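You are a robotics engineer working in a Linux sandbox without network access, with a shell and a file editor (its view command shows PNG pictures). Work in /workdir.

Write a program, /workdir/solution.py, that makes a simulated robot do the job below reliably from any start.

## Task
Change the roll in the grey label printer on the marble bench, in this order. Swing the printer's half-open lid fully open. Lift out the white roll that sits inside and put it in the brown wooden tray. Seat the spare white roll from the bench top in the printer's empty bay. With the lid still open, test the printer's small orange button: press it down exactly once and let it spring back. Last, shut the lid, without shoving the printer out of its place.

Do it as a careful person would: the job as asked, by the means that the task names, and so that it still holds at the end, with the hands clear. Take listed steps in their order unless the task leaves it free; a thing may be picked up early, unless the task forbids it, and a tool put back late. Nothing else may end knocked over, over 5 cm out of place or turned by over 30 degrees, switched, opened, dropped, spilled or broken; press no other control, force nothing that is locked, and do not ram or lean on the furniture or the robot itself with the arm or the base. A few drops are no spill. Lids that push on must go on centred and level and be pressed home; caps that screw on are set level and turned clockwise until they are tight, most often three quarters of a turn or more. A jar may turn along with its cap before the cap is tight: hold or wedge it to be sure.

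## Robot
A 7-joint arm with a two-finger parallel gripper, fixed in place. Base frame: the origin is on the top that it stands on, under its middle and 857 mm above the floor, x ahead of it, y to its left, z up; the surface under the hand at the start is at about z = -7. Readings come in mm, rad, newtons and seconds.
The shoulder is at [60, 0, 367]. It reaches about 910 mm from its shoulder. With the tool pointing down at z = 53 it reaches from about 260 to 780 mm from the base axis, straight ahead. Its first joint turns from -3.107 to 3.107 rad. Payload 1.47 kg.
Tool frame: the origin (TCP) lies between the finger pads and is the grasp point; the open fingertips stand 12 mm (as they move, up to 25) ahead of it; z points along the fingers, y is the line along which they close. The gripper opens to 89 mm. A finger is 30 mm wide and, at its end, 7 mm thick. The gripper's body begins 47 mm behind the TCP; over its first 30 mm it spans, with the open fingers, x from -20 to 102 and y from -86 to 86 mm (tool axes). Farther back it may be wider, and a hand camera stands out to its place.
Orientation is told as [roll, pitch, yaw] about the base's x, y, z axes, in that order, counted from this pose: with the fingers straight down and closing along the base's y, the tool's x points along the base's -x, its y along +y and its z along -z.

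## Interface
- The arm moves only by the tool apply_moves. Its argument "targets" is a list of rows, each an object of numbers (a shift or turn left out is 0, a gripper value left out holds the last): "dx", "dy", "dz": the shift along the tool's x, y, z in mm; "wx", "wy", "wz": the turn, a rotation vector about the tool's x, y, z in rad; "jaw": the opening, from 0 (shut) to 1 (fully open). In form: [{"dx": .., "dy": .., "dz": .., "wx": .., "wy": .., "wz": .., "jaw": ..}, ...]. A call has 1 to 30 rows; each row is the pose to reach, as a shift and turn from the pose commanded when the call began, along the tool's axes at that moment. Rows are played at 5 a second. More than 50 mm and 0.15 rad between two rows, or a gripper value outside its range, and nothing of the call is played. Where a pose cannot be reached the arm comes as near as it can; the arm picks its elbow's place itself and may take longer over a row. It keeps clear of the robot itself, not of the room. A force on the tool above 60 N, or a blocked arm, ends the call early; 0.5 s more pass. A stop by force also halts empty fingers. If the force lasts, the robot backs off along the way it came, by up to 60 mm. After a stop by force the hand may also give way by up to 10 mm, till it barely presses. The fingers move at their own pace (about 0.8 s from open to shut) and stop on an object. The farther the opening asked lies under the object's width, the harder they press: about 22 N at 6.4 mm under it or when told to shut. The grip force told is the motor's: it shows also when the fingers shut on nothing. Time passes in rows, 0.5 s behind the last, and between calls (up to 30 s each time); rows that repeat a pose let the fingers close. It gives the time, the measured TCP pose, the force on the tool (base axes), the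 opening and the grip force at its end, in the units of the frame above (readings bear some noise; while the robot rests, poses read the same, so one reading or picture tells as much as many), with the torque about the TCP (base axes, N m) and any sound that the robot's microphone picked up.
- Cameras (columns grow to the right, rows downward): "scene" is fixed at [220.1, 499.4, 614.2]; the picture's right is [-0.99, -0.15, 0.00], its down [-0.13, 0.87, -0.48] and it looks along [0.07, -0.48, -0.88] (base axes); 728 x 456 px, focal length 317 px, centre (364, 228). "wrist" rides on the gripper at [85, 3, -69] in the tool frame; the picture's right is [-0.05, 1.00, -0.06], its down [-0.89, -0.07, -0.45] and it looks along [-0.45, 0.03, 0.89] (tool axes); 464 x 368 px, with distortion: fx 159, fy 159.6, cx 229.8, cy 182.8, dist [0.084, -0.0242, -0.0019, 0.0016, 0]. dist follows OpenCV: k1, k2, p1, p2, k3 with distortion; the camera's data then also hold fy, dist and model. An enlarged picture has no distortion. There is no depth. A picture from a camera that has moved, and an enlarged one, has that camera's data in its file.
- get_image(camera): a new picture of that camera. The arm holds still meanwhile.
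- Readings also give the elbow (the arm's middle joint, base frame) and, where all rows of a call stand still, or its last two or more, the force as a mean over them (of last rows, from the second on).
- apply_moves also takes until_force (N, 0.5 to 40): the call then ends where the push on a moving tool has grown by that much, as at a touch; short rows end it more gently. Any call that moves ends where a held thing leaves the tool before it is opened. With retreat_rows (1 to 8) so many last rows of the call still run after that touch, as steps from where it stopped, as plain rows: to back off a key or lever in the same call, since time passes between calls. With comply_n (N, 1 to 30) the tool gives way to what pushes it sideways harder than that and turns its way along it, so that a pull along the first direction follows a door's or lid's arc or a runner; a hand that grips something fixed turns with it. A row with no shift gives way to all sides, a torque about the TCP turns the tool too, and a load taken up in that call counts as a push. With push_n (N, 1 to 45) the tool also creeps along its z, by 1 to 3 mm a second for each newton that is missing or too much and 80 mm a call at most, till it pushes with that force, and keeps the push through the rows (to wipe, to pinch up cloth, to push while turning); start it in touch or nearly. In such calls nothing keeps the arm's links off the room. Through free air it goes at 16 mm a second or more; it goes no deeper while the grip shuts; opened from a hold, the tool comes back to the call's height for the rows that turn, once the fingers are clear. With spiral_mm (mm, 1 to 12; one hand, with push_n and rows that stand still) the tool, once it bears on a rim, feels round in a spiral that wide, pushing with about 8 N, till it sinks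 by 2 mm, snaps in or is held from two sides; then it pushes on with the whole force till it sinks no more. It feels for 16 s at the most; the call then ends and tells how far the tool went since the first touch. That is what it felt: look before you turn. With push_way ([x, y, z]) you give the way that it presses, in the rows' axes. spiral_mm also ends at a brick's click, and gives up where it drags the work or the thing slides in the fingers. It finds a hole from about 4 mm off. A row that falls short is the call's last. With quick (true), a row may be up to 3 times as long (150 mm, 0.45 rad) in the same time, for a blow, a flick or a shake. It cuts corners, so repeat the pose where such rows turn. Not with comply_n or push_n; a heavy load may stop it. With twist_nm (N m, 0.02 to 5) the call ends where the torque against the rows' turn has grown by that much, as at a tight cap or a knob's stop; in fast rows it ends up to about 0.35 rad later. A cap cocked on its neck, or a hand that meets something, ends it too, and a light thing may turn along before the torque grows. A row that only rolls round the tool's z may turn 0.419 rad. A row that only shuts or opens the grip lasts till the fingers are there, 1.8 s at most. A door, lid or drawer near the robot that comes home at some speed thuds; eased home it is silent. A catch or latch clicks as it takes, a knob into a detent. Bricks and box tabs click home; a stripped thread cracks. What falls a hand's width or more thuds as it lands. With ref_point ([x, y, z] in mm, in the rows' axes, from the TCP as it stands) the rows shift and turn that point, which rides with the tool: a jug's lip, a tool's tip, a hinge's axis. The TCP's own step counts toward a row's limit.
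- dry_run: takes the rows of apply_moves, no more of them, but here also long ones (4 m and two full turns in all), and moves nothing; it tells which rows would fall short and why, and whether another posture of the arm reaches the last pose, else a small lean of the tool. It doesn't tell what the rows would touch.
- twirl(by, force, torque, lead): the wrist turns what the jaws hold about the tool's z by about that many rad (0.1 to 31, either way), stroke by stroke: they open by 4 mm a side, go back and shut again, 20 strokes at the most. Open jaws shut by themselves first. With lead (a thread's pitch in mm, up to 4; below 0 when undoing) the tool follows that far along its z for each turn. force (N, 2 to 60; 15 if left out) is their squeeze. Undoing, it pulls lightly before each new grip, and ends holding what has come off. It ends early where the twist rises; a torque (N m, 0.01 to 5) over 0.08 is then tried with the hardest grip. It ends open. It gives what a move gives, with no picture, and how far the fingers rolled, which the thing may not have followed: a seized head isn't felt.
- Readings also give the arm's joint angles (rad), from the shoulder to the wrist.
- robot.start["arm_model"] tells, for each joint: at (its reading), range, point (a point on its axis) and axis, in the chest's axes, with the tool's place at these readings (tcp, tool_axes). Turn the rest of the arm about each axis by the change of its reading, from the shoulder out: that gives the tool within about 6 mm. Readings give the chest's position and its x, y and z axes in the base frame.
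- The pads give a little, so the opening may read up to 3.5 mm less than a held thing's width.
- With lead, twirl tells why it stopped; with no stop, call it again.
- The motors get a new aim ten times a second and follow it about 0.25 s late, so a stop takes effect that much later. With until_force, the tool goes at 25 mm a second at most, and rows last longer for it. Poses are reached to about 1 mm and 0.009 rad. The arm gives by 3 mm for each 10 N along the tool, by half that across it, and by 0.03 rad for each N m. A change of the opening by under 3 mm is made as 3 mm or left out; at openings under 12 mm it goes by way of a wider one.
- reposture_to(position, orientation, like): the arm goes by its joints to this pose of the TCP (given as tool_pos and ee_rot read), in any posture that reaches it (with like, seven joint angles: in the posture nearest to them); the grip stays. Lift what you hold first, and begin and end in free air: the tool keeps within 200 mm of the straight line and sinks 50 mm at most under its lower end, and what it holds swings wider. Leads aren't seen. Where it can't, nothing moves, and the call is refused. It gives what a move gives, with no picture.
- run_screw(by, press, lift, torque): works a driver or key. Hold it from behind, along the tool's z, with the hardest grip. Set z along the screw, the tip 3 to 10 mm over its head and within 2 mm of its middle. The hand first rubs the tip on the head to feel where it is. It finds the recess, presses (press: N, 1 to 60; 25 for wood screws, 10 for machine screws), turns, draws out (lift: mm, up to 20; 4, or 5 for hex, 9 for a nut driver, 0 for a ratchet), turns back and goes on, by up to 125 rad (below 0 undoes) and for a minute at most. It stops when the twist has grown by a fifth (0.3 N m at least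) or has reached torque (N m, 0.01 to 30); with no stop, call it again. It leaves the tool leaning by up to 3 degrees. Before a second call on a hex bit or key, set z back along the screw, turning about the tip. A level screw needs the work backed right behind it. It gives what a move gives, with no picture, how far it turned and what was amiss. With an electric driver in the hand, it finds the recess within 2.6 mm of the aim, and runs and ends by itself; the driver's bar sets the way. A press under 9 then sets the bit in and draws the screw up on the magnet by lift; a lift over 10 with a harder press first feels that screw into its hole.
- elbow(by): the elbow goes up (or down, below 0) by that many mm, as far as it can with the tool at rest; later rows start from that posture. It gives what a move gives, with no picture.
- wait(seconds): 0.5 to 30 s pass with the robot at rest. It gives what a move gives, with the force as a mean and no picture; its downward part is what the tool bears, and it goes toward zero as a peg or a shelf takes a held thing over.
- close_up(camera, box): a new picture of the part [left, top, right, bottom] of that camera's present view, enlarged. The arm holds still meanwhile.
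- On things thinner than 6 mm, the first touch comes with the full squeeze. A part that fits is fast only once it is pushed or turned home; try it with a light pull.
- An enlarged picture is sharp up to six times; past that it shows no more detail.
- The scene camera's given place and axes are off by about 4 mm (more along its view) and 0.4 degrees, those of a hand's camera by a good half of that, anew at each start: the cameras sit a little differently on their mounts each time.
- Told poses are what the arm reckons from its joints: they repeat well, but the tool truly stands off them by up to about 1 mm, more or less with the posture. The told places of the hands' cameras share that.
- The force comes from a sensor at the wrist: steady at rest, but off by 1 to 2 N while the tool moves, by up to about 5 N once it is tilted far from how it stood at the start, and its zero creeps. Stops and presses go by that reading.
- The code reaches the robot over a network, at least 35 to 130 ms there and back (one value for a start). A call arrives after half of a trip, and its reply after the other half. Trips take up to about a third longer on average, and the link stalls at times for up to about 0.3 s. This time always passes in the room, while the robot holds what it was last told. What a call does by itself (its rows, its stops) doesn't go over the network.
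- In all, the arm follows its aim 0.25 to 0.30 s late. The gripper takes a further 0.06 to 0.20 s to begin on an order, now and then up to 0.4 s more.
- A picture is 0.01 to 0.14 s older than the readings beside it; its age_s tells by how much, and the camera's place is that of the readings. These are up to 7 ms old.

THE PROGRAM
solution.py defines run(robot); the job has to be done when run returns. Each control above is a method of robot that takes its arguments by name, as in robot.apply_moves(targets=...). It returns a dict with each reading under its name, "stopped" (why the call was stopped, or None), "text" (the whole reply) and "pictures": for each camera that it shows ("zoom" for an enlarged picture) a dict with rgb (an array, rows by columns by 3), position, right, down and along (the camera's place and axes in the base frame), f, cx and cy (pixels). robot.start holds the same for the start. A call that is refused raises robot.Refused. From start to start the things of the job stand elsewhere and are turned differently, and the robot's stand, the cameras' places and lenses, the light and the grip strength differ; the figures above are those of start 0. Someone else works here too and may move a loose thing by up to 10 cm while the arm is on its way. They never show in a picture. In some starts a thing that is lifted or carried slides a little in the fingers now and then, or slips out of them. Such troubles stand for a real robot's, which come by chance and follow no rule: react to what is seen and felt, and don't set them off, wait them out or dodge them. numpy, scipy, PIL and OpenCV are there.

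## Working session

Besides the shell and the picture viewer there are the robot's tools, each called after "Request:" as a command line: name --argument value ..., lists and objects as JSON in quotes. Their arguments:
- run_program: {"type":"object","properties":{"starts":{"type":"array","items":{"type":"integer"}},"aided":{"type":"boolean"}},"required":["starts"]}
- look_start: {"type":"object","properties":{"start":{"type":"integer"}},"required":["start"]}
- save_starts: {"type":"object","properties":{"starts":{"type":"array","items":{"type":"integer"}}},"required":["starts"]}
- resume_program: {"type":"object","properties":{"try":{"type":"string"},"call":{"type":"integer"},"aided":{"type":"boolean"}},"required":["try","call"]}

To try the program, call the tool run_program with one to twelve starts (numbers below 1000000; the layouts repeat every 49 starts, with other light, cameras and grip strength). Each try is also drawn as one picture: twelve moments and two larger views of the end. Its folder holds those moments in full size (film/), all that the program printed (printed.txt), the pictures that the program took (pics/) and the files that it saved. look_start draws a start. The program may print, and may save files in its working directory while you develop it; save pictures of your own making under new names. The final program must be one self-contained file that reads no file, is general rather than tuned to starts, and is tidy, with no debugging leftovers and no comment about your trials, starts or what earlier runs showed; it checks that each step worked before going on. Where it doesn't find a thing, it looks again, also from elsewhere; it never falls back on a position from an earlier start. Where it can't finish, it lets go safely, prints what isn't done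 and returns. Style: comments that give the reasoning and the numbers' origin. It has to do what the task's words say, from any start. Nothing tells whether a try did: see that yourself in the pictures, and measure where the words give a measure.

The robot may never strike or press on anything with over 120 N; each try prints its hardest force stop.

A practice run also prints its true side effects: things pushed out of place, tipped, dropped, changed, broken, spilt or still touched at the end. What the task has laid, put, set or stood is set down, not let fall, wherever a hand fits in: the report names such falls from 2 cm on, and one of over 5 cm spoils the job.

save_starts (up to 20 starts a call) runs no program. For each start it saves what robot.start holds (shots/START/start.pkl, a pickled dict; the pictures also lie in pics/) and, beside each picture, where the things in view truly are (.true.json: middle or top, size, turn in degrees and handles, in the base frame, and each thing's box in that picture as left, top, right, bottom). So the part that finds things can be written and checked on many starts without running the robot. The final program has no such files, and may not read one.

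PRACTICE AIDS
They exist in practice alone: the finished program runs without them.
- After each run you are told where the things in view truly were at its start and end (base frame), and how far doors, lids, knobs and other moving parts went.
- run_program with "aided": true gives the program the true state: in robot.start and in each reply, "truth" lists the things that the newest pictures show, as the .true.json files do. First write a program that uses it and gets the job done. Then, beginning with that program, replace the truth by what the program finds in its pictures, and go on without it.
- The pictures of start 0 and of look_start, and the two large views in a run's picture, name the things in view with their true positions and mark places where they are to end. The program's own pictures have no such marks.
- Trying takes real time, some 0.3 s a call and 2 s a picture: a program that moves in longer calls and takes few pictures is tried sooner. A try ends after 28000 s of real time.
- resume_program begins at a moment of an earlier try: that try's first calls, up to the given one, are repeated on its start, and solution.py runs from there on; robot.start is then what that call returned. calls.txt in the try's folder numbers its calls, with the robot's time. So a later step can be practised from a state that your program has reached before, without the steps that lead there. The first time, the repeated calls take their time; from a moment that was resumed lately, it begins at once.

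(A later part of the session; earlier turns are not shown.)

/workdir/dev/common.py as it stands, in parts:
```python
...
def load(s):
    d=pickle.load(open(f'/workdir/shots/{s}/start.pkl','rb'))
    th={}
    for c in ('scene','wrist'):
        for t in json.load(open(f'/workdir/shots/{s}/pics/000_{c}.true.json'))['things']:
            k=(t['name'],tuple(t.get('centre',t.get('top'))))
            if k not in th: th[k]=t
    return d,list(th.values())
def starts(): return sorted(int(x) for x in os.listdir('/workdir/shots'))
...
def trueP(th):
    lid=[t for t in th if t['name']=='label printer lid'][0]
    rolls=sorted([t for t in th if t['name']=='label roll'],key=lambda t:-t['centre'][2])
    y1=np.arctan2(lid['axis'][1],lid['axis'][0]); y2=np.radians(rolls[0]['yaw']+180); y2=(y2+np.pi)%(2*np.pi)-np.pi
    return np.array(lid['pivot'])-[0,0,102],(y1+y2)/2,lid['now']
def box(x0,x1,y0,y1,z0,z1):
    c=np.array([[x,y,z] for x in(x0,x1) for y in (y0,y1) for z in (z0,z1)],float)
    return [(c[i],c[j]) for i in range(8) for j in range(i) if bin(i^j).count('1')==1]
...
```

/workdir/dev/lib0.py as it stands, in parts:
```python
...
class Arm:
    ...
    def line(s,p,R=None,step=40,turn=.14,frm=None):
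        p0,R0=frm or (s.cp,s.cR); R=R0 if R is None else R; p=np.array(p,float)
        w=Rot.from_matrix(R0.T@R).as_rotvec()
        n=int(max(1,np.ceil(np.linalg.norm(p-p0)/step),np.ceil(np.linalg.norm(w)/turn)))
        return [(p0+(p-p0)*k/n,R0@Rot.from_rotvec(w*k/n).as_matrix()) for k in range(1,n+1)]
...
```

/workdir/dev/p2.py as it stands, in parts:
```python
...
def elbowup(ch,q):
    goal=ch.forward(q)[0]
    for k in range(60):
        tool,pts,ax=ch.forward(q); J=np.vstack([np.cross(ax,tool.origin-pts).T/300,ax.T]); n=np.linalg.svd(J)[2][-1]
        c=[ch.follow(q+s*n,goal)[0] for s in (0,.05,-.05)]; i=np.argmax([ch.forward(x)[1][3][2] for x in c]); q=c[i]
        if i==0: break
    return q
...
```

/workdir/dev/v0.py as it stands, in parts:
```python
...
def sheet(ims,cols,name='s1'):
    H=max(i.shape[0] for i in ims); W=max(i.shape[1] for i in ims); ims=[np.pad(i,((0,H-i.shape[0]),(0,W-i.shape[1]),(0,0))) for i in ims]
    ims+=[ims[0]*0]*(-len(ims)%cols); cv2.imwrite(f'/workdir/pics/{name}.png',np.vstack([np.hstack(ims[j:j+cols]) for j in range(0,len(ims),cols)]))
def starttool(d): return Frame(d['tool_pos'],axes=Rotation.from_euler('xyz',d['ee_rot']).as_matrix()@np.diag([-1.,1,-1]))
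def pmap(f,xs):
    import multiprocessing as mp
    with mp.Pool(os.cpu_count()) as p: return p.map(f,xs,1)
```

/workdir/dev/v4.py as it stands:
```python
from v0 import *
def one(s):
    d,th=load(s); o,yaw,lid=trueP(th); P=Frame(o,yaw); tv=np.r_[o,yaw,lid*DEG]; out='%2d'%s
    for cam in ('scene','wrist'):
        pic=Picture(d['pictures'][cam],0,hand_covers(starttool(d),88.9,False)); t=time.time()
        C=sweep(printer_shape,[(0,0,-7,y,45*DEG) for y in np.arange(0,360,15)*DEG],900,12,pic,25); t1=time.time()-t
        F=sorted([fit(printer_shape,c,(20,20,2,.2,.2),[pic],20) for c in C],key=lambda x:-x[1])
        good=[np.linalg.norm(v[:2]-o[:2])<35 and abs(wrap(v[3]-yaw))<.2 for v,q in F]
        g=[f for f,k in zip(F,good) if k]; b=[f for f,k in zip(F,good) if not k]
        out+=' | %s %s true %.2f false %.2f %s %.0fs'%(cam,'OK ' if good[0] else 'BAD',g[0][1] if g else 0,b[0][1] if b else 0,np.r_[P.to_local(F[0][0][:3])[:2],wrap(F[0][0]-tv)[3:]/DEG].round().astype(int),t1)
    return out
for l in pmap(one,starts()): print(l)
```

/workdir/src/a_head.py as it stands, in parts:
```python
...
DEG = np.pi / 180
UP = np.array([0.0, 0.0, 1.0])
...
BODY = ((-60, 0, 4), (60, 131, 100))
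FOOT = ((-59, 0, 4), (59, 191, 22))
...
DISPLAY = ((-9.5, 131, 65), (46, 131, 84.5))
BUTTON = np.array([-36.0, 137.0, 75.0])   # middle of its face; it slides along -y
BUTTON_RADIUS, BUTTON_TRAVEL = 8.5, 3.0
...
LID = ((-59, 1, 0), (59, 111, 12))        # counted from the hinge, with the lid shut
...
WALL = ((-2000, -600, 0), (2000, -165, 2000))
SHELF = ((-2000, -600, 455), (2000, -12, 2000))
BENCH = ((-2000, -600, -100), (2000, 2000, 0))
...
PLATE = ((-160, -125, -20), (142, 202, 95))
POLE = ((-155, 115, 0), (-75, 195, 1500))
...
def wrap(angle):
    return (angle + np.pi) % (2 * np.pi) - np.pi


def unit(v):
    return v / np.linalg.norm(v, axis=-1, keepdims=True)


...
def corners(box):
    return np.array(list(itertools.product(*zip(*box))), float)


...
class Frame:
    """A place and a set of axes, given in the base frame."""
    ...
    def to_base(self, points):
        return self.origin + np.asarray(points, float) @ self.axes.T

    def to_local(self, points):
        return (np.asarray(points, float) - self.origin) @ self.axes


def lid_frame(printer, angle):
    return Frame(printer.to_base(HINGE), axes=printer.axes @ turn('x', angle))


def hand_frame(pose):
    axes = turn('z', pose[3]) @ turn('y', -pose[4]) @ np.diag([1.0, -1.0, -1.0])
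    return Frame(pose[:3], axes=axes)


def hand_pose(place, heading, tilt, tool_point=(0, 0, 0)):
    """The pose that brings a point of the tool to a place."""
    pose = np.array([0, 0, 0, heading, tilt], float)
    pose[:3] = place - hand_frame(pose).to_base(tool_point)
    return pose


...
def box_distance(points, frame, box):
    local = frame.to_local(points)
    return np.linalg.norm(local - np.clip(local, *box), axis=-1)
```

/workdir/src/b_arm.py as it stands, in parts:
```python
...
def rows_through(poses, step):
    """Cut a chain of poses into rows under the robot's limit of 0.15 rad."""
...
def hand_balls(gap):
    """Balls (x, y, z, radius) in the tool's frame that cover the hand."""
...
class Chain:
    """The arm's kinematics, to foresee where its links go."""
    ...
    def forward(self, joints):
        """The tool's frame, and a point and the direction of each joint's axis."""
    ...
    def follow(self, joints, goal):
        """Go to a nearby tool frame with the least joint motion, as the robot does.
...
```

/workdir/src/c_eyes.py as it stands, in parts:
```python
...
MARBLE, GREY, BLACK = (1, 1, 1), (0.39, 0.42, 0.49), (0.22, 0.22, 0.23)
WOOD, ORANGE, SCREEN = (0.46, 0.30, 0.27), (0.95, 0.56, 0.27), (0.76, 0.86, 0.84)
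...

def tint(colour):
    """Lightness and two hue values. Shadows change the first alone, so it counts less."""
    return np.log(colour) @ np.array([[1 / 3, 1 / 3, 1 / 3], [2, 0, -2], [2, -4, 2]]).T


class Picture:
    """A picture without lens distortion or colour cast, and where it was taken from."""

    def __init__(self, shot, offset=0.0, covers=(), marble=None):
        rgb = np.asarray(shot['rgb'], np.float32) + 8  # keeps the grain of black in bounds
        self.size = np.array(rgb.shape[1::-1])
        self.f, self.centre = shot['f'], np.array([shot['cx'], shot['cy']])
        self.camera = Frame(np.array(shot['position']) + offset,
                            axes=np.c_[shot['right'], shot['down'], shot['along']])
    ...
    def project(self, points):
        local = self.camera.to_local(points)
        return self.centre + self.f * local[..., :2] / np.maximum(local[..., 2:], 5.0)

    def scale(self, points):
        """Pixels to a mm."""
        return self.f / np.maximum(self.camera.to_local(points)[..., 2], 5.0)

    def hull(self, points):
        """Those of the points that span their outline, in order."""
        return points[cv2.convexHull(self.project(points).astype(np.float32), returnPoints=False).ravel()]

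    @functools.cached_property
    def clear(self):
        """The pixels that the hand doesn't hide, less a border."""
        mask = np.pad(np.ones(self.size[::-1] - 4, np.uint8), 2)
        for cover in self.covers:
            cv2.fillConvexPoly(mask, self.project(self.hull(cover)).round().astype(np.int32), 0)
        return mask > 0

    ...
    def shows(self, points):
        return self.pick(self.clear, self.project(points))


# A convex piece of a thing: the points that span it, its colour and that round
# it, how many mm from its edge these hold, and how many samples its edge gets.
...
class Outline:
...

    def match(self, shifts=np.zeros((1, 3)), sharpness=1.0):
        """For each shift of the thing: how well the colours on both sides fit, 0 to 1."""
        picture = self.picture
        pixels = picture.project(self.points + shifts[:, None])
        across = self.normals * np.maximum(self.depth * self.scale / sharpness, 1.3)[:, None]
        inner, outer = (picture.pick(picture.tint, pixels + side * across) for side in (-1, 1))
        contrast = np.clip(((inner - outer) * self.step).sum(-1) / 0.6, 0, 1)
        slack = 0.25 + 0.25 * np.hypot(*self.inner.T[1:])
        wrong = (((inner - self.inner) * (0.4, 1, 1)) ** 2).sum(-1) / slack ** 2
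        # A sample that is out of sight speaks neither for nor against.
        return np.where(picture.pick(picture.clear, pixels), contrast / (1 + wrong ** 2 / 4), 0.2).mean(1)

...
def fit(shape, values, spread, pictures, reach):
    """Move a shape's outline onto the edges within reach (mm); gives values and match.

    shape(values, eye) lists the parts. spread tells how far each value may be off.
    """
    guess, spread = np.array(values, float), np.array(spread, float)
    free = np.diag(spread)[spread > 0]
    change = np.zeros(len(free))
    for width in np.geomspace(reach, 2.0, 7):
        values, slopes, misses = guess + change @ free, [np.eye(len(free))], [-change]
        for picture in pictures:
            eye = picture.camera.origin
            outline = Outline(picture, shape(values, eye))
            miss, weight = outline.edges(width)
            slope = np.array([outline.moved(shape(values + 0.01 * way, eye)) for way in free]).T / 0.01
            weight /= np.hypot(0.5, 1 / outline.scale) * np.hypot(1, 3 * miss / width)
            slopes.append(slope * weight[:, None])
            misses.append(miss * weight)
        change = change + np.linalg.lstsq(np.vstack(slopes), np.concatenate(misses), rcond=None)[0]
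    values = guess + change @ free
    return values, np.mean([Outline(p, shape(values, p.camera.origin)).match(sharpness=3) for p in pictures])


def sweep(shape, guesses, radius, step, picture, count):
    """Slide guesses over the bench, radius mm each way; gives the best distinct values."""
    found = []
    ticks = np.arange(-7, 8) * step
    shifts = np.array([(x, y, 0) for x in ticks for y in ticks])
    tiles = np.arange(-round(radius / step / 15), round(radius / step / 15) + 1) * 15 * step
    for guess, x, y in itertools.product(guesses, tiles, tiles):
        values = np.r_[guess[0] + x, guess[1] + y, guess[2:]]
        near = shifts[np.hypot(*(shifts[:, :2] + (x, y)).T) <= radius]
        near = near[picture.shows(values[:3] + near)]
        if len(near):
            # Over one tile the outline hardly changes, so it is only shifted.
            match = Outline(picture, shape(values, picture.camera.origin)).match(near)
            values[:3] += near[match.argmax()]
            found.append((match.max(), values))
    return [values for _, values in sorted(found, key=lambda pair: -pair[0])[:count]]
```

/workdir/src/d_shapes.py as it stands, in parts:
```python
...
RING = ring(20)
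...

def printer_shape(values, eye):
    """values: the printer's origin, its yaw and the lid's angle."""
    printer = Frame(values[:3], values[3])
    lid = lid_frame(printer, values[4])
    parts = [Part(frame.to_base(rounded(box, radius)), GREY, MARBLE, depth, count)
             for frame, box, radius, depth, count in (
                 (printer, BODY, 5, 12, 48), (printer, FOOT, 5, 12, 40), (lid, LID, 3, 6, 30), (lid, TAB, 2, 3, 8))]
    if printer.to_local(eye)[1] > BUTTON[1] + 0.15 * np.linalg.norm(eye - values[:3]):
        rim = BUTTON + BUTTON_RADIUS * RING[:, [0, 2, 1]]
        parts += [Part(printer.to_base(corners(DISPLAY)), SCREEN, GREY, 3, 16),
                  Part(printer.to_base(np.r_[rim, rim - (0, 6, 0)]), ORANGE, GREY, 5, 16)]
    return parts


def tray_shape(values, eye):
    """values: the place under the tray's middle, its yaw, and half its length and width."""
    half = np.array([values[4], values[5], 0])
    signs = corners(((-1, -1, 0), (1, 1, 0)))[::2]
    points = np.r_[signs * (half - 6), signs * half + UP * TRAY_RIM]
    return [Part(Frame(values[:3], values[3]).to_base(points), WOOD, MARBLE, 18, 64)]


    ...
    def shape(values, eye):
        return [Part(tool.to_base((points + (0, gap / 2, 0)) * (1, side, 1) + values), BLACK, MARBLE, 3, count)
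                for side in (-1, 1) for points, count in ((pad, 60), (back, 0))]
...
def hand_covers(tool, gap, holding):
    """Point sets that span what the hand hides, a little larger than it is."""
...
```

```bash
cd /workdir && python3 - <<'EOF'
p='/workdir/src/c_eyes.py'; s=open(p).read()
a=s.index("# A convex piece"); b=s.index("    def match(")
s=s[:a]+'''# A convex piece of a thing: the points that span it, its colour and that round it,
# how many mm from its edge these hold, how many samples its edge gets and, for a
# mark on a face, the way that it faces.
Part = collections.namedtuple('Part', 'points inner outer depth count facing', defaults=[None])


class Outline:
    """Samples along the visible edges of a thing's parts, which come back to front."""

    def __init__(self, picture, parts):
        self.picture = picture
        points = np.vstack([part.points for part in parts])
        pixels, hulls, first = picture.project(points), [], 0
        for part in parts:
            order = first + hull_order(pixels[first:first + len(part.points)])
            first += len(part.points)
            if part.facing is None or part.facing @ unit(picture.camera.origin - part.points[0]) > 0.15:
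                sides = np.diff(pixels[order], axis=0)
                lengths = np.hypot(*sides.T) + 1e-9
                hulls.append((part, order, sides[:, ::-1] * (1, -1) / lengths[:, None], lengths))
        found = []
        for i, (part, order, normals, lengths) in enumerate(hulls):
            rows = np.arange(part.count)
            along = np.interp((rows + 0.5) / max(part.count, 1) * lengths.sum(),
                              np.r_[0, lengths.cumsum()], np.arange(len(order)))
            side = along.astype(int)
            blend = np.zeros((part.count, len(points)))
            blend[rows, order[side]], blend[rows, order[side + 1]] = 1 - along % 1, along % 1
            beside = picture.project(blend @ points) + 0.3 * normals[side]
            seen = np.ones(part.count, bool)
            for j, (other, rim, outward, _) in enumerate(hulls):
                if j > i or (j < i and other.inner == part.inner):
                    seen &= (beside @ outward.T > (pixels[rim[1:]] * outward).sum(1)).any(1)
            looks = np.tile(np.r_[tint(part.inner), tint(part.outer), part.depth], (seen.sum(), 1))
            found.append((blend[seen], normals[side][seen], looks))
        self.blend, self.normals, looks = (np.vstack(column) for column in zip(*found))
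        self.inner, self.outer, self.depth = looks[:, :3], looks[:, 3:6], looks[:, 6]
        self.step = (self.inner - self.outer) / np.sum((self.inner - self.outer) ** 2, 1)[:, None]
        self.points = self.blend @ points
        self.pixels, self.scale = picture.project(self.points), picture.scale(self.points)

'''+s[b:]
s=s.replace('''    def hull(self, points):
        """Those of the points that span their outline, in order."""
        return points[cv2.convexHull(self.project(points).astype(np.float32), returnPoints=False).ravel()]

''','')
s=s.replace('''        for cover in self.covers:
            cv2.fillConvexPoly(mask, self.project(self.hull(cover)).round().astype(np.int32), 0)''','''        for pixels in map(self.project, self.covers):
            cv2.fillConvexPoly(mask, pixels[hull_order(pixels)].round().astype(np.int32), 0)''')
s=s.replace('''class Picture:''','''def hull_order(pixels):
    """The numbers of the pixels that span their outline, once round and back to the first."""
    order = cv2.convexHull(pixels.astype(np.float32), returnPoints=False).ravel()
    return np.append(order, order[0])


class Picture:''')
s=s.replace("shape(values, eye)","shape(values)").replace("0.01 * way, eye)","0.01 * way)").replace("            eye = picture.camera.origin\n","").replace("shape(values, p.camera.origin)","shape(values)").replace("shape(values, picture.camera.origin)","shape(values)")
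s=s.replace('''    return np.log(colour) @ np.array([[1 / 3, 1 / 3, 1 / 3], [2, 0, -2], [2, -4, 2]]).T''','''    return np.log(colour) @ TINT_AXES''').replace('''

def tint(''','''TINT_AXES = np.array([[1 / 3, 1 / 3, 1 / 3], [2, 0, -2], [2, -4, 2]]).T


def tint(''')
open(p,'w').write(s)
p='/workdir/src/d_shapes.py'; s=open(p).read()
s=s.replace("(values, eye)","(values)")
a=s.index("    if printer.to_local(eye)"); b=s.index("def tray_shape")
s=s[:a]+'''    rim, front = BUTTON + BUTTON_RADIUS * RING[:, [0, 2, 1]], printer.axes[:, 1]
    return parts + [Part(printer.to_base(corners(DISPLAY)), SCREEN, GREY, 3, 16, front),
                    Part(printer.to_base(np.r_[rim, rim - (0, 6, 0)]), ORANGE, GREY, 5, 16, front)]


'''+s[b:]
open(p,'w').write(s)
EOF
cd dev && time python3 v4.py
```

```text
 0 | scene OK  true 0.90 false 0.61 [-8  0  0  0] 5s | wrist BAD true 0.00 false 0.41 [-322  527  139   -3] 2s
 1 | scene OK  true 0.70 false 0.46 [  7 -29   0   2] 4s | wrist BAD true 0.49 false 0.50 [  -6  191 -180    8] 3s
 2 | scene OK  true 0.66 false 0.64 [16 -4  0  1] 5s | wrist BAD true 0.00 false 0.51 [  -1  193 -180    3] 3s
 3 | scene OK  true 0.74 false 0.55 [ 1 -9  0  1] 3s | wrist OK  true 0.67 false 0.48 [ 3 -2  0  2] 2s
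 4 | scene OK  true 0.89 false 0.65 [-4 13  0  0] 2s | wrist OK  true 0.64 false 0.39 [3 1 1 0] 2s
 5 | scene OK  true 0.78 false 0.52 [-4 -2  1  1] 5s | wrist OK  true 0.62 false 0.58 [0 3 1 1] 2s
 6 | scene OK  true 0.90 false 0.59 [ 0 -4  0  1] 3s | wrist OK  true 0.64 false 0.54 [ -4  -1   0 -10] 2s
 7 | scene OK  true 0.69 false 0.63 [ 5 -3  1  1] 4s | wrist OK  true 0.54 false 0.49 [-1  3  0  1] 2s
 8 | scene OK  true 0.91 false 0.67 [ 1 -2  0  1] 3s | wrist OK  true 0.64 false 0.30 [1 2 0 0] 2s
 9 | scene OK  true 0.74 false 0.69 [-9  5  0  1] 2s | wrist OK  true 0.48 false 0.47 [-2  2  1  0] 2s
10 | scene OK  true 0.73 false 0.60 [  0 -10   0   1] 6s | wrist OK  true 0.59 false 0.54 [-3 -3  0  0] 2s
11 | scene OK  true 0.93 false 0.59 [ 3  7 -1  0] 3s | wrist OK  true 0.65 false 0.51 [-2  1  0  0] 2s
12 | scene OK  true 0.79 false 0.57 [-1 14  1  0] 6s | wrist OK  true 0.82 false 0.51 [-1  0 -1  1] 2s
13 | scene OK  true 0.87 false 0.53 [ 3 -3  0  0] 3s | wrist OK  true 0.48 false 0.44 [-3 -2  0  0] 3s
14 | scene OK  true 0.84 false 0.70 [ 2 16  1  1] 2s | wrist OK  true 0.62 false 0.60 [-9 -2  0  0] 3s
15 | scene OK  true 0.86 false 0.64 [-4  3  0  1] 3s | wrist OK  true 0.55 false 0.48 [-6  0  0 -1] 2s
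16 | scene OK  true 0.64 false 0.47 [2 2 0 1] 3s | wrist OK  true 0.63 false 0.60 [-4 -3  0  3] 2s
17 | scene OK  true 0.71 false 0.48 [2 3 1 1] 3s | wrist OK  true 0.61 false 0.52 [-2 -2 -1 -6] 2s
18 | scene OK  true 0.66 false 0.65 [ 0 -8  0  2] 3s | wrist OK  true 0.74 false 0.50 [-5 -2 -2  1] 3s
19 | scene OK  true 0.70 false 0.54 [0 3 0 1] 3s | wrist OK  true 0.67 false 0.53 [-5 -4  0 -1] 2s
20 | scene OK  true 0.75 false 0.61 [8 5 1 1] 6s | wrist OK  true 0.52 false 0.50 [-4 -1  0  0] 2s
21 | scene OK  true 0.68 false 0.65 [  7 -14   0   2] 3s | wrist OK  true 0.59 false 0.46 [3 0 1 1] 2s
22 | scene OK  true 0.77 false 0.56 [10 -6  0  1] 4s | wrist OK  true 0.71 false 0.47 [-6  1  0  0] 3s
23 | scene OK  true 0.81 false 0.67 [10  0  0  1] 5s | wrist OK  true 0.66 false 0.43 [-6  1  0  0] 2s
24 | scene OK  true 0.89 false 0.68 [-2 -6  0  1] 5s | wrist OK  true 0.64 false 0.50 [-3  0  0  1] 3s
25 | scene OK  true 0.76 false 0.50 [ 15 -14   0   2] 6s | wrist OK  true 0.79 false 0.49 [-1 -2  0  1] 2s
26 | scene OK  true 0.76 false 0.62 [5 5 0 1] 5s | wrist OK  true 0.49 false 0.39 [ 2 -3  0  0] 2s
27 | scene OK  true 0.80 false 0.48 [ 6  3 -2  0] 6s | wrist OK  true 0.77 false 0.62 [1 2 0 0] 2s
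28 | scene OK  true 0.90 false 0.60 [9 2 0 1] 3s | wrist OK  true 0.72 false 0.56 [-4 -4 -1  1] 2s
29 | scene OK  true 0.76 false 0.60 [ 1 11 -1  2] 4s | wrist OK  true 0.55 false 0.46 [-2 -1  1  1] 2s
30 | scene OK  true 0.65 false 0.58 [  3 -10   0   1] 5s | wrist BAD true 0.00 false 0.25 [  2 198 180   7] 2s
31 | scene OK  true 0.83 false 0.69 [2 3 0 1] 5s | wrist BAD true 0.00 false 0.44 [-333  547  140   11] 2s
32 | scene OK  true 0.89 false 0.67 [-4  4  1  1] 3s | wrist OK  true 0.73 false 0.51 [-7 -1  0  0] 2s
33 | scene OK  true 0.77 false 0.66 [-3  2  0  1] 4s | wrist OK  true 0.53 false 0.52 [-3 -4  0 -1] 3s
34 | scene OK  true 0.71 false 0.50 [-14  20  -1  -1] 4s | wrist OK  true 0.51 false 0.45 [ 0 -1  1  1] 2s
35 | scene OK  true 0.90 false 0.64 [-1  1  0  1] 2s | wrist OK  true 0.64 false 0.54 [-4  6 -1  0] 3s
36 | scene OK  true 0.67 false 0.53 [2 2 0 1] 4s | wrist BAD true 0.50 false 0.50 [  -5  197 -179   -4] 3s
37 | scene OK  true 0.76 false 0.68 [ 4 -2  0  2] 4s | wrist OK  true 0.65 false 0.54 [-1 -1 -1  1] 2s
38 | scene OK  true 0.84 false 0.62 [ 3 -1  0  1] 4s | wrist OK  true 0.72 false 0.49 [0 1 0 0] 2s
real	2m15.219s
user	4m23.657s
sys	0m0.517s
```

```bash
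cd /workdir && cat > dev/v5.py <<'EOF'
from v0 import *
def one(s):
    d,th=load(s); o,yaw,lid=trueP(th); P=Frame(o,yaw); out='%2d'%s; z=o[2]
    sp=[np.array(t['centre']) for t in th if t['name']=='label roll' and t['centre'][2]<35][0]
    tr=[t for t in th if t['name']=='amenity tray' and 'top' in t][0]
    pic=Picture(d['pictures']['scene'],0,hand_covers(starttool(d),88.9,False)); t=time.time()
    C=sweep(tray_shape,[(0,0,z,y,128,85) for y in np.arange(0,180,15)*DEG],1000,15,pic,12)
    F=sorted([fit(tray_shape,c,(20,20,0,.2,8,6),[pic],25) for c in C],key=lambda x:-x[1]); t1=time.time()-t
    good=[np.linalg.norm(v[:2]-tr['top'][:2])<35 for v,q in F]; g=[f for f,k in zip(F,good) if k]; b=[f for f,k in zip(F,good) if not k]; v=F[0][0]
    out+=' tray %s %.2f/%.2f %s %.0fs'%('OK ' if good[0] else 'BAD',g[0][1] if g else 0,b[0][1] if b else 0,np.r_[v[:2]-tr['top'][:2],(v[3]/DEG-tr['yaw']+90)%180-90,v[4:]-np.array(tr['size'][:2])/2].round().astype(int),t1)
    for cam in ('scene','wrist'):
        pic=Picture(d['pictures'][cam],0,hand_covers(starttool(d),88.9,False)); t=time.time()
        C=sweep(standing_roll_shape,[(0,0,z+25)],800,6,pic,12)
        F=sorted([fit(standing_roll_shape,c,(8,8,0),[pic],6) for c in C],key=lambda x:-x[1]); t1=time.time()-t
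        good=[np.linalg.norm(v[:2]-sp[:2])<35 for v,q in F]; g=[f for f,k in zip(F,good) if k]; b=[f for f,k in zip(F,good) if not k]; v=F[0][0]
        out+=' | %s %s %.2f/%.2f %s F%s %.0fs'%(cam,'OK ' if good[0] else 'BAD' if pic.shows(sp+UP*25) else 'hid',g[0][1] if g else 0,b[0][1] if b else 0,(g[0][0]-sp)[:2].round().astype(int) if g else '',P.to_local(b[0][0])[:2].round().astype(int),t1)
    return out
for l in pmap(one,starts()): print(l)
EOF
cd dev && time python3 v5.py
```

```text
 0 tray OK  0.75/0.40 [-10  -7   0  11  12] 1s | scene BAD 0.89/0.91 [-7 -6] F[-8 26] 0s | wrist OK  0.72/0.32 [1 0] F[-393   58] 0s
 1 tray OK  0.70/0.39 [  3 -12   0  11  13] 1s | scene OK  0.86/0.56 [  4 -20] F[ 28 -23] 0s | wrist OK  0.80/0.67 [-5  1] F[10 52] 0s
 2 tray OK  0.97/0.44 [ 5 12  0 11 12] 1s | scene BAD 0.88/0.91 [ 9 10] F[16 28] 0s | wrist OK  0.77/0.37 [-2  1] F[-31 117] 0s
 3 tray OK  0.97/0.40 [ 4  3  0 13 11] 1s | scene BAD 0.77/0.78 [3 2] F[-2 28] 0s | wrist hid 0.00/0.80  F[10 35] 0s
 4 tray OK  0.87/0.48 [-12   3   0  11  13] 0s | scene BAD 0.87/0.95 [-10   3] F[-5 39] 0s | wrist BAD 0.68/0.69 [ 2 -3] F[ 4 39] 0s
 5 tray OK  0.72/0.41 [-7 -3  0 12 13] 1s | scene OK  0.94/0.94 [-3 -5] F[ 0 22] 0s | wrist OK  0.82/0.76 [-1 -1] F[-1 34] 0s
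 6 tray OK  0.82/0.37 [ 2 -1  0 14 13] 1s | scene BAD 0.86/0.97 [ 2 -3] F[-1 25] 0s | wrist OK  0.79/0.62 [0 0] F[31 53] 0s
 7 tray OK  0.95/0.41 [-1  4  0 12 12] 1s | scene BAD 0.85/0.85 [1 4] F[ 7 33] 0s | wrist BAD 0.78/0.83 [-5  1] F[17 49] 0s
 8 tray OK  0.88/0.40 [-2  4  0 14 12] 1s | scene BAD 0.93/0.97 [-1  2] F[ 1 27] 0s | wrist BAD 0.83/0.83 [-2  0] F[ 9 53] 0s
 9 tray OK  0.79/0.49 [-9 -3  0  9 12] 1s | scene OK  0.82/0.80 [-11  -2] F[-11  33] 0s | wrist OK  0.74/0.55 [-4  0] F[-33 114] 0s
10 tray OK  0.56/0.39 [ 6 -3  0 18 11] 2s | scene OK  0.85/0.85 [ 5 -5] F[ 0 29] 0s | wrist BAD 0.74/0.82 [-2 -4] F[ 8 46] 0s
11 tray OK  0.82/0.38 [-1  6 -1 13 12] 1s | scene OK  0.97/0.93 [0 6] F[ 3 36] 0s | wrist BAD 0.81/0.82 [-1 -1] F[11 41] 0s
12 tray OK  0.92/0.48 [-6 15  0 11 10] 1s | scene OK  0.68/0.45 [-3 11] F[15 23] 0s | wrist BAD 0.57/0.67 [4 3] F[28 57] 0s
13 tray OK  0.94/0.49 [-3 -1  0 12 13] 1s | scene BAD 0.90/0.95 [ 1 -1] F[ 6 34] 0s | wrist OK  0.64/0.61 [-1 -5] F[11 42] 0s
14 tray OK  0.87/0.43 [-13  10   1  13  12] 1s | scene BAD 0.95/0.95 [-9  8] F[ 3 41] 0s | wrist OK  0.94/0.84 [-4 -2] F[ 9 43] 0s
15 tray OK  0.90/0.44 [-7 -2  0 11 13] 1s | scene OK  0.99/0.98 [-3 -2] F[-2 26] 0s | wrist BAD 0.80/0.88 [-3  1] F[20 52] 0s
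16 tray OK  0.81/0.39 [-2  2  1 10 12] 1s | scene BAD 0.80/0.82 [3 3] F[-4 39] 0s | wrist BAD 0.82/0.83 [-5 -4] F[-2 28] 0s
17 tray OK  0.81/0.00 [-8 -1  1 11 11] 1s | scene BAD 0.88/0.93 [-1 -2] F[ 0 28] 0s | wrist OK  0.76/0.46 [3 4] F[30 48] 0s
18 tray OK  0.90/0.41 [ 2  2  0 14 12] 1s | scene OK  0.85/0.80 [ 3 -1] F[-1 22] 0s | wrist OK  0.88/0.78 [-1 -5] F[21 51] 0s
19 tray OK  0.95/0.42 [-6 -1  0 13 12] 1s | scene BAD 0.96/0.99 [-1 -1] F[ 0 29] 0s | wrist hid 0.00/0.78  F[13 48] 0s
20 tray OK  0.88/0.38 [-4  8  0 11 11] 1s | scene OK  0.69/0.63 [3 6] F[ 8 33] 0s | wrist OK  0.82/0.75 [-2 -2] F[11 46] 0s
21 tray OK  0.95/0.44 [ 4  2  0 14 14] 1s | scene BAD 0.87/0.92 [ 8 -2] F[10 16] 0s | wrist BAD 0.80/0.83 [-1  3] F[ 2 34] 0s
22 tray OK  0.94/0.42 [ 8  3  0 14 13] 1s | scene BAD 0.85/0.87 [11  2] F[ 9 10] 0s | wrist OK  0.71/0.53 [-4 -2] F[16 52] 0s
23 tray OK  0.96/0.53 [ 6  4  0 11 12] 1s | scene OK  0.72/0.69 [8 4] F[11 25] 0s | wrist BAD 0.75/0.86 [ 0 -3] F[10 41] 0s
24 tray OK  0.73/0.42 [-6 -1  0 12 11] 1s | scene BAD 0.95/0.97 [-1 -3] F[-2 25] 0s | wrist OK  0.76/0.74 [-5  0] F[ 2 39] 0s
25 tray OK  0.77/0.48 [ 8 -4  1 12 13] 1s | scene OK  0.82/0.58 [11 -6] F[34 -3] 0s | wrist BAD 0.81/0.86 [-1  0] F[14 35] 0s
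26 tray OK  0.83/0.38 [-6  9  0 11 13] 1s | scene BAD 0.74/0.75 [-4  7] F[ 4 39] 0s | wrist hid 0.28/0.80 [3 0] F[13 44] 0s
27 tray OK  0.60/0.30 [ 3 10  0 13 12] 1s | scene BAD 0.73/0.77 [4 9] F[40 60] 0s | wrist BAD 0.76/0.82 [-2  4] F[ 1 32] 0s
28 tray OK  0.97/0.39 [ 1  7  0 11 10] 1s | scene BAD 0.90/0.94 [5 5] F[ 8 30] 0s | wrist BAD 0.83/0.90 [ 0 -5] F[18 45] 0s
29 tray OK  0.83/0.42 [-9 12 -1 12 15] 1s | scene BAD 0.96/0.96 [-10  11] F[-1 42] 0s | wrist BAD 0.81/0.90 [-3 -3] F[ 7 40] 0s
30 tray OK  0.88/0.48 [-2 -7  0 12 11] 1s | scene OK  0.68/0.47 [ -5 -10] F[-307  180] 0s | wrist OK  0.65/0.38 [5 1] F[-76 645] 0s
31 tray OK  0.88/0.58 [-3  2  0 10 11] 1s | scene OK  0.73/0.65 [1 3] F[ 4 18] 0s | wrist OK  0.53/0.37 [-6  3] F[-195  577] 0s
32 tray OK  0.99/0.52 [-10   5   0  11  10] 1s | scene BAD 0.93/0.96 [-4  3] F[-5 33] 0s | wrist OK  0.74/0.66 [-5 -1] F[26 51] 0s
33 tray OK  0.89/0.47 [-6 -3  0 12 12] 1s | scene BAD 0.84/0.91 [-3 -2] F[-2 35] 0s | wrist OK  0.64/0.60 [ 2 -5] F[11 43] 0s
34 tray OK  0.96/0.46 [-8 18  0  9 10] 1s | scene OK  0.83/0.63 [3 9] F[10 33] 0s | wrist BAD 0.78/0.88 [-4  1] F[ 3 43] 0s
35 tray OK  0.95/0.43 [-2  0  0 13 13] 1s | scene BAD 0.84/0.92 [ 2 -2] F[ 0 23] 0s | wrist BAD 0.62/0.74 [-1  1] F[11 29] 0s
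36 tray OK  0.81/0.35 [-1  2  0 11 13] 1s | scene OK  0.84/0.83 [1 1] F[-6 35] 0s | wrist OK  0.64/0.53 [-2  1] F[-29 113] 0s
37 tray OK  0.82/0.41 [ 1  5  0 13 12] 1s | scene BAD 0.89/0.94 [1 4] F[ 6 27] 0s | wrist BAD 0.79/0.80 [-1  3] F[25 49] 0s
38 tray OK  0.85/0.39 [-4 -1  0 11 11] 1s | scene BAD 0.75/0.83 [ 2 -2] F[ 1 19] 0s | wrist OK  0.95/0.94 [-1  0] F[ 6 43] 0s
real	0m27.893s
user	0m53.781s
sys	0m0.341s
```

```bash
cd /workdir && cat > dev/p7.py <<'EOF'
import sys; sys.path.insert(0,'/workdir/dev')
from p5 import *
def jl(ch,a,b,solids):
    hb=hand_balls(89); out=[]; A=ch.forward(a)[0].origin; B=ch.forward(b)[0].origin
    for t in np.linspace(0,1,25):
        q=a+(b-a)*t; f=ch.forward(q)[0]; links=ch.follow(q,f)[2]
        u=unit(B-A+1e-6); dv=f.origin-A; dev=np.linalg.norm(dv-u*np.clip(dv@u,0,np.linalg.norm(B-A)))
        out.append((min((box_distance(links[:,:3],*s)-links[:,3]).min() for s in solids),min((box_distance(f.to_base(hb[:,:3]),*s)-hb[:,3]).min() for s in solids),-dev,f.origin[2]-min(A[2],B[2])))
    out=np.array(out); return np.r_[out[0,:2],out.min(0)].round().astype(int)
R=[]
for s in starts():
    d,th=load(s); o,yaw,lid=trueP(th); P=Frame(o,yaw); ch=Chain(d); h=yaw-np.pi/2
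    solids=[(Frame(),PLATE),(Frame(),POLE)]+[(P,b) for b in (BODY,FOOT,WALL,SHELF,BENCH)]+[(lid_frame(P,lid*DEG),LID)]
    az=lambda X:np.arctan2(*(X[:3]-ch.shoulder)[1::-1])
    hub=hand_pose(P.to_base((-10,225,190)),h,48*DEG)
    q=np.array([az(hub)+.2,.3,.3,2.2,-1.1,1.05,2.2])
    for k in range(4): q=ch.follow(q,hand_frame(hub))[0]
    q2=np.array([az(hub)+.5,.6,0,1.9,2.1,-1.,-.7])
    for k in range(4): q2=ch.follow(q2,hand_frame(hub))[0]
    def cur(q):
        p=ch.forward(q)[1]; u=unit(p[5]-p[1]); e=p[3]-p[1]; e-=u*(e@u); l=unit(np.cross(UP,u)); return int(np.arctan2(e@l,e@np.cross(u,l))/DEG)
    R.append(np.r_[q[0]-az(hub),q[1:],cur(q),q2[0]-az(hub),q2[1:],cur(q2)])
    a=jl(ch,np.array(d['joint angles']),q,solids)
    if a[2:4].min()<40 or a[4]<-150 or s%8==0: print(s,a,jl(ch,q,q2,solids)[2:])
print(np.min(R,0),np.max(R,0),sep='\n')
EOF
python3 dev/p7.py
```

```text
0 [ 98 234  96 116 -21   0] [ 186  101 -260  -49]
1 [ 27 147  27 101 -65   0] [ 223   98 -252  -46]
6 [ 21  11  21  11 -54   0] [ 175  101 -262  -49]
8 [-40  15 -40  15 -85   0] [ 158  101 -255  -52]
12 [ 19  21  19  21 -44   0] [ 206  101 -247  -51]
15 [ 11  18  11  11 -51   0] [ 186  101 -270  -50]
16 [112 296 112 116 -15   0] [ 169  101 -269  -52]
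17 [ 63  30  13   1 -74   0] [ 186  101 -261  -47]
18 [ 19  22  19 -14 -84   0] [ 165  101 -250  -49]
19 [ -35   27  -35   27 -120    0] [ 181  100 -274  -49]
22 [ 70  26   4   2 -66   0] [ 171  101 -260  -50]
24 [118 303 112 116 -38   0] [ 196  101 -263  -46]
25 [  33  274   33  116 -103    0] [ 219  101 -262  -50]
28 [  2  31   2  31 -66   0] [ 159  101 -263  -52]
32 [-13  35 -15  31 -78   0] [ 189  101 -236  -51]
37 [ 13  37  13   7 -74   0] [ 194  101 -260  -46]
[ 0.09  0.14  0.17  2.05 -1.33  0.88  2.34 -4.    0.41  0.59 -0.03  1.47  2.   -1.2  -0.83  0.  ]
[ 0.15  0.42  0.23  2.47 -1.04  1.14  2.5  -1.    0.58  0.91  0.01  2.12  2.25 -0.94 -0.54  0.  ]
```

```bash
cd /workdir && python3 - <<'EOF'
s=open('/workdir/dev/p7.py').read()
s=s.replace("q=np.array([az(hub)+.2,.3,.3,2.2,-1.1,1.05,2.2])","q=np.array([az(hub)+.8,.35,-.55,2.2,-1.3,.9,2.3])")
a=s.index("    a=jl(ch,np.array(d"); b=s.index("print(np.min(R")
s=s[:a]+'''    p0=np.r_[d['tool_pos'],np.pi,0]; gate=np.r_[P.to_base((-60,250,330)),0,0]; gate[3]=np.pi+wrap(az(gate)-az(p0))
    solids[5]=(P,((-2000,-600,455),(2000,-12,480))); solids.append((P,((-2000,-600,455),(2000,-55,2000))))
    q0,r0=sim(ch,np.array(d['joint angles']),[p0,gate],solids)
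    q1,r=sim(ch,elbowup(ch,np.array(d['joint angles'])),[p0,gate],solids)
    a=jl(ch,q1,q,solids)
    if a[2:4].min()<40 or a[4]<-150 or r[3:].min()<30 or r0[3]<30: print(s,r0,r,a,jl(ch,q0,q,solids))
'''+s[b:]
open('/workdir/dev/p7.py','w').write(s)
EOF
python3 dev/p7.py
```

```text
6 [  0.28   0.66   0.11 -16.17  33.41] [ 0.39  0.33  0.08 20.28 33.41] [ 91 181  91 114 -21   0] [ 20 181  19 115 -25   0]
8 [ 0.34  0.43  0.08 27.06 40.65] [ 0.43 -0.14  0.08 74.89 40.65] [ 75 182  75 114 -22   0] [ 94 182  94 116 -38   0]
12 [ 0.43  0.71  0.05 19.2  39.89] [ 0.44  0.71  0.05 21.14 39.89] [ 63 184  63 110 -24   0] [ 61 184  61 110 -24   0]
15 [ 0.38  0.25  0.08 11.05 35.27] [ 0.42  0.16  0.07 33.22 35.27] [ 92 181  92 114 -20   0] [ 80 181  80 114 -20   0]
17 [ 0.43  0.91  0.07 10.65 41.44] [ 0.39  0.26  0.08 24.72 41.44] [108 181 108 114 -21   0] [  26  181  -44  115 -143    0]
18 [ 0.37  0.46  0.08 -1.54 36.54] [ 0.4   0.41  0.08  9.63 36.54] [ 73 180  73 106 -24   0] [ 64 180  64 107 -23   0]
19 [ 0.34  0.53  0.11 26.78 48.44] [ 0.42 -0.03  0.04 89.03 48.44] [107 180 107 105 -19   0] [ 78 180  78 116 -63   0]
22 [ 0.46  0.8   0.07  5.35 48.93] [ 0.42  0.12  0.07 41.11 48.93] [ 85 180  85 107 -21   0] [   6  180  -70  107 -141    0]
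25 [  0.44   0.65   0.09  26.2  180.77] [  0.45  -0.09   0.09  46.73 180.77] [103 181 103 110 -19   0] [ 26 181  26 116 -72   0]
32 [  0.41   0.65   0.07 -27.21  49.21] [  0.43   0.64   0.07 -37.3   49.21] [ 50 172  50 115 -29   0] [ 52 172  52 115 -29   0]
37 [ 0.34  0.37  0.09  7.61 49.09] [ 0.4   0.31  0.08 25.55 49.09] [110 180 110 110 -22   0] [102 180 102 110 -21   0]
[ 0.72  0.15 -0.51  2.08 -1.19  0.68  2.26  4.    0.41  0.59 -0.03  1.47  2.   -1.2  -0.83  0.  ]
[ 0.85  0.46 -0.47  2.48 -0.81  0.95  2.44 11.    0.58  0.91  0.01  2.12  2.25 -0.94 -0.54  0.  ]
```

```bash
cd /workdir && cat > dev/p8.py <<'EOF'
import sys; sys.path.insert(0,'/workdir/dev')
from p5 import *
for s in starts():
    d,th=load(s); o,yaw,lid=trueP(th); P=Frame(o,yaw); ch=Chain(d); h=yaw-np.pi/2
    solids=[(Frame(),POLE),(P,((-2000,-600,455),(2000,-12,480))),(P,((-2000,-600,455),(2000,-55,2000)))]
    az=lambda X:np.arctan2(*(X[:3]-ch.shoulder)[1::-1])
    out=[]; worst=99
    for up in (0,1):
      for gp in ((-60,250,330),(0,260,330)):
        q=np.array(d['joint angles']); q=elbowup(ch,q) if up else q
        p0=np.r_[d['tool_pos'],np.pi,0]; gate=np.r_[P.to_base(gp),0,0]; gate[3]=np.pi+wrap(az(gate)-az(p0))
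        if gp[0]==0: gate[2]=p0[2]
        D=[]
        for r in [p0]+rows_through([p0,gate],25):
            q,miss,links=ch.follow(q,hand_frame(r)); D.append([box_distance(links[:,:3],*so)-links[:,3] for so in solids])
        D=np.array(D); i=np.unravel_index(D.argmin(),D.shape); out.append('%4d->%4d row%d solid%d ball%d'%(D[0].min(),D.min(),*i)); worst=min(worst,D.min())
    if worst<25: print(s,' | '.join(out))
EOF
python3 dev/p8.py
```

```text
6   21-> -16 row9 solid0 ball6 |   21->  -6 row8 solid0 ball6 |   26->  20 row3 solid0 ball6 |   26->  22 row2 solid0 ball6
8    2->   2 row0 solid2 ball1 |    2->   2 row0 solid2 ball1 |   55->  55 row0 solid2 ball1 |   55->  55 row0 solid2 ball1
12   18->  18 row0 solid0 ball7 |   18->  18 row0 solid0 ball7 |   23->  21 row4 solid0 ball6 |   23->  23 row0 solid0 ball7
15   11->  10 row1 solid0 ball6 |   11->  11 row0 solid0 ball6 |   31->  31 row0 solid0 ball6 |   31->  31 row0 solid0 ball6
17   62->  10 row10 solid0 ball7 |   62->  23 row8 solid0 ball7 |   26->  24 row2 solid0 ball6 |   26->  25 row1 solid0 ball6
18   19->  -1 row5 solid0 ball6 |   19->   5 row4 solid0 ball6 |   23->   9 row4 solid0 ball6 |   23->  14 row4 solid0 ball6
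19    7->   7 row0 solid2 ball1 |    7->   7 row0 solid2 ball1 |   71->  71 row0 solid2 ball1 |   71->  71 row0 solid2 ball1
22   70->   5 row12 solid0 ball7 |   70->  29 row8 solid0 ball7 |   42->  40 row2 solid0 ball6 |   42->  42 row0 solid0 ball6
32  -13-> -27 row5 solid0 ball7 |  -13-> -23 row4 solid0 ball7 |  -28-> -37 row3 solid0 ball7 |  -28-> -35 row3 solid0 ball7
37   12->   7 row3 solid0 ball6 |   12->  11 row1 solid0 ball6 |   26->  25 row1 solid0 ball6 |   26->  26 row0 solid0 ball6
```

```bash
cd /workdir && python3 - <<'EOF'
s=open('/workdir/dev/p7.py').read()
s=s.replace("(-60,250,330)","(60,230,350)").replace("q1,r=sim(ch,elbowup(ch,np.array(d['joint angles'])),[p0,gate],solids)","q1=elbowup(ch,q0); r=r0").replace("print(s,r0,r,a,","print(s,r0,a,")
open('/workdir/dev/p7.py','w').write(s)
EOF
python3 dev/p7.py; cat > dev/f1.py <<'EOF'
from v0 import *
ims=[]
for s in (12,25,30,34):
    d,th=load(s); pic=Picture(d['pictures']['scene']); im=d['pictures']['scene']['rgb'][:,:,::-1].copy()
    for a,b in box(-155,-75,115,195,90,700):
        u,v=pic.project(np.array([a,b])).round().astype(int); cv2.line(im,tuple(u),tuple(v),(0,0,255),1)
    ch=Chain(d); L=ch.follow(ch.rest,ch.forward(ch.rest)[0])[2]
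    for b in L: cv2.circle(im,tuple(pic.project(b[:3]).astype(int)),int(b[3]*pic.scale(b[:3])),(0,255,0),1)
    ims.append(im[:400])
sheet(ims,2)
EOF
cd dev; python3 f1.py
```

```text
6 [ 0.13  0.43  0.31 14.3  28.37] [167 160 115 116 -72  -1] [ 124  160   71  116 -109    0]
8 [ 0.28  0.36  0.12 20.78 32.61] [145 162 100 116 -23   0] [104 162 104 116 -34   0]
12 [ 0.35  0.77  0.09 27.54 32.11] [171 157 171 108 -15   0] [168 157 167 108 -11   0]
15 [ 0.32  0.03  0.11 18.02 28.48] [162 159 142 112  -9   0] [153 159 142 114 -14   0]
18 [ 0.3   0.27  0.11 12.85 34.19] [163 160 127 106 -17   0] [163 160 127 106 -13   0]
19 [ 0.3   0.29  0.16 20.43 40.6 ] [162 162  77 116 -93   0] [  74  162   74  116 -140    0]
32 [  0.3    0.72   0.12 -17.64  44.22] [167 144 167 115 -21   0] [170 144 170 115 -17   0]
37 [ 0.29  0.13  0.11 14.72 45.32] [169 159 153 109 -16   0] [156 159 153 113 -20   0]
[ 0.72  0.15 -0.51  2.08 -1.19  0.68  2.26  4.    0.41  0.59 -0.03  1.47  2.   -1.2  -0.83  0.  ]
[ 0.85  0.46 -0.47  2.48 -0.81  0.95  2.44 11.    0.58  0.91  0.01  2.12  2.25 -0.94 -0.54  0.  ]
```

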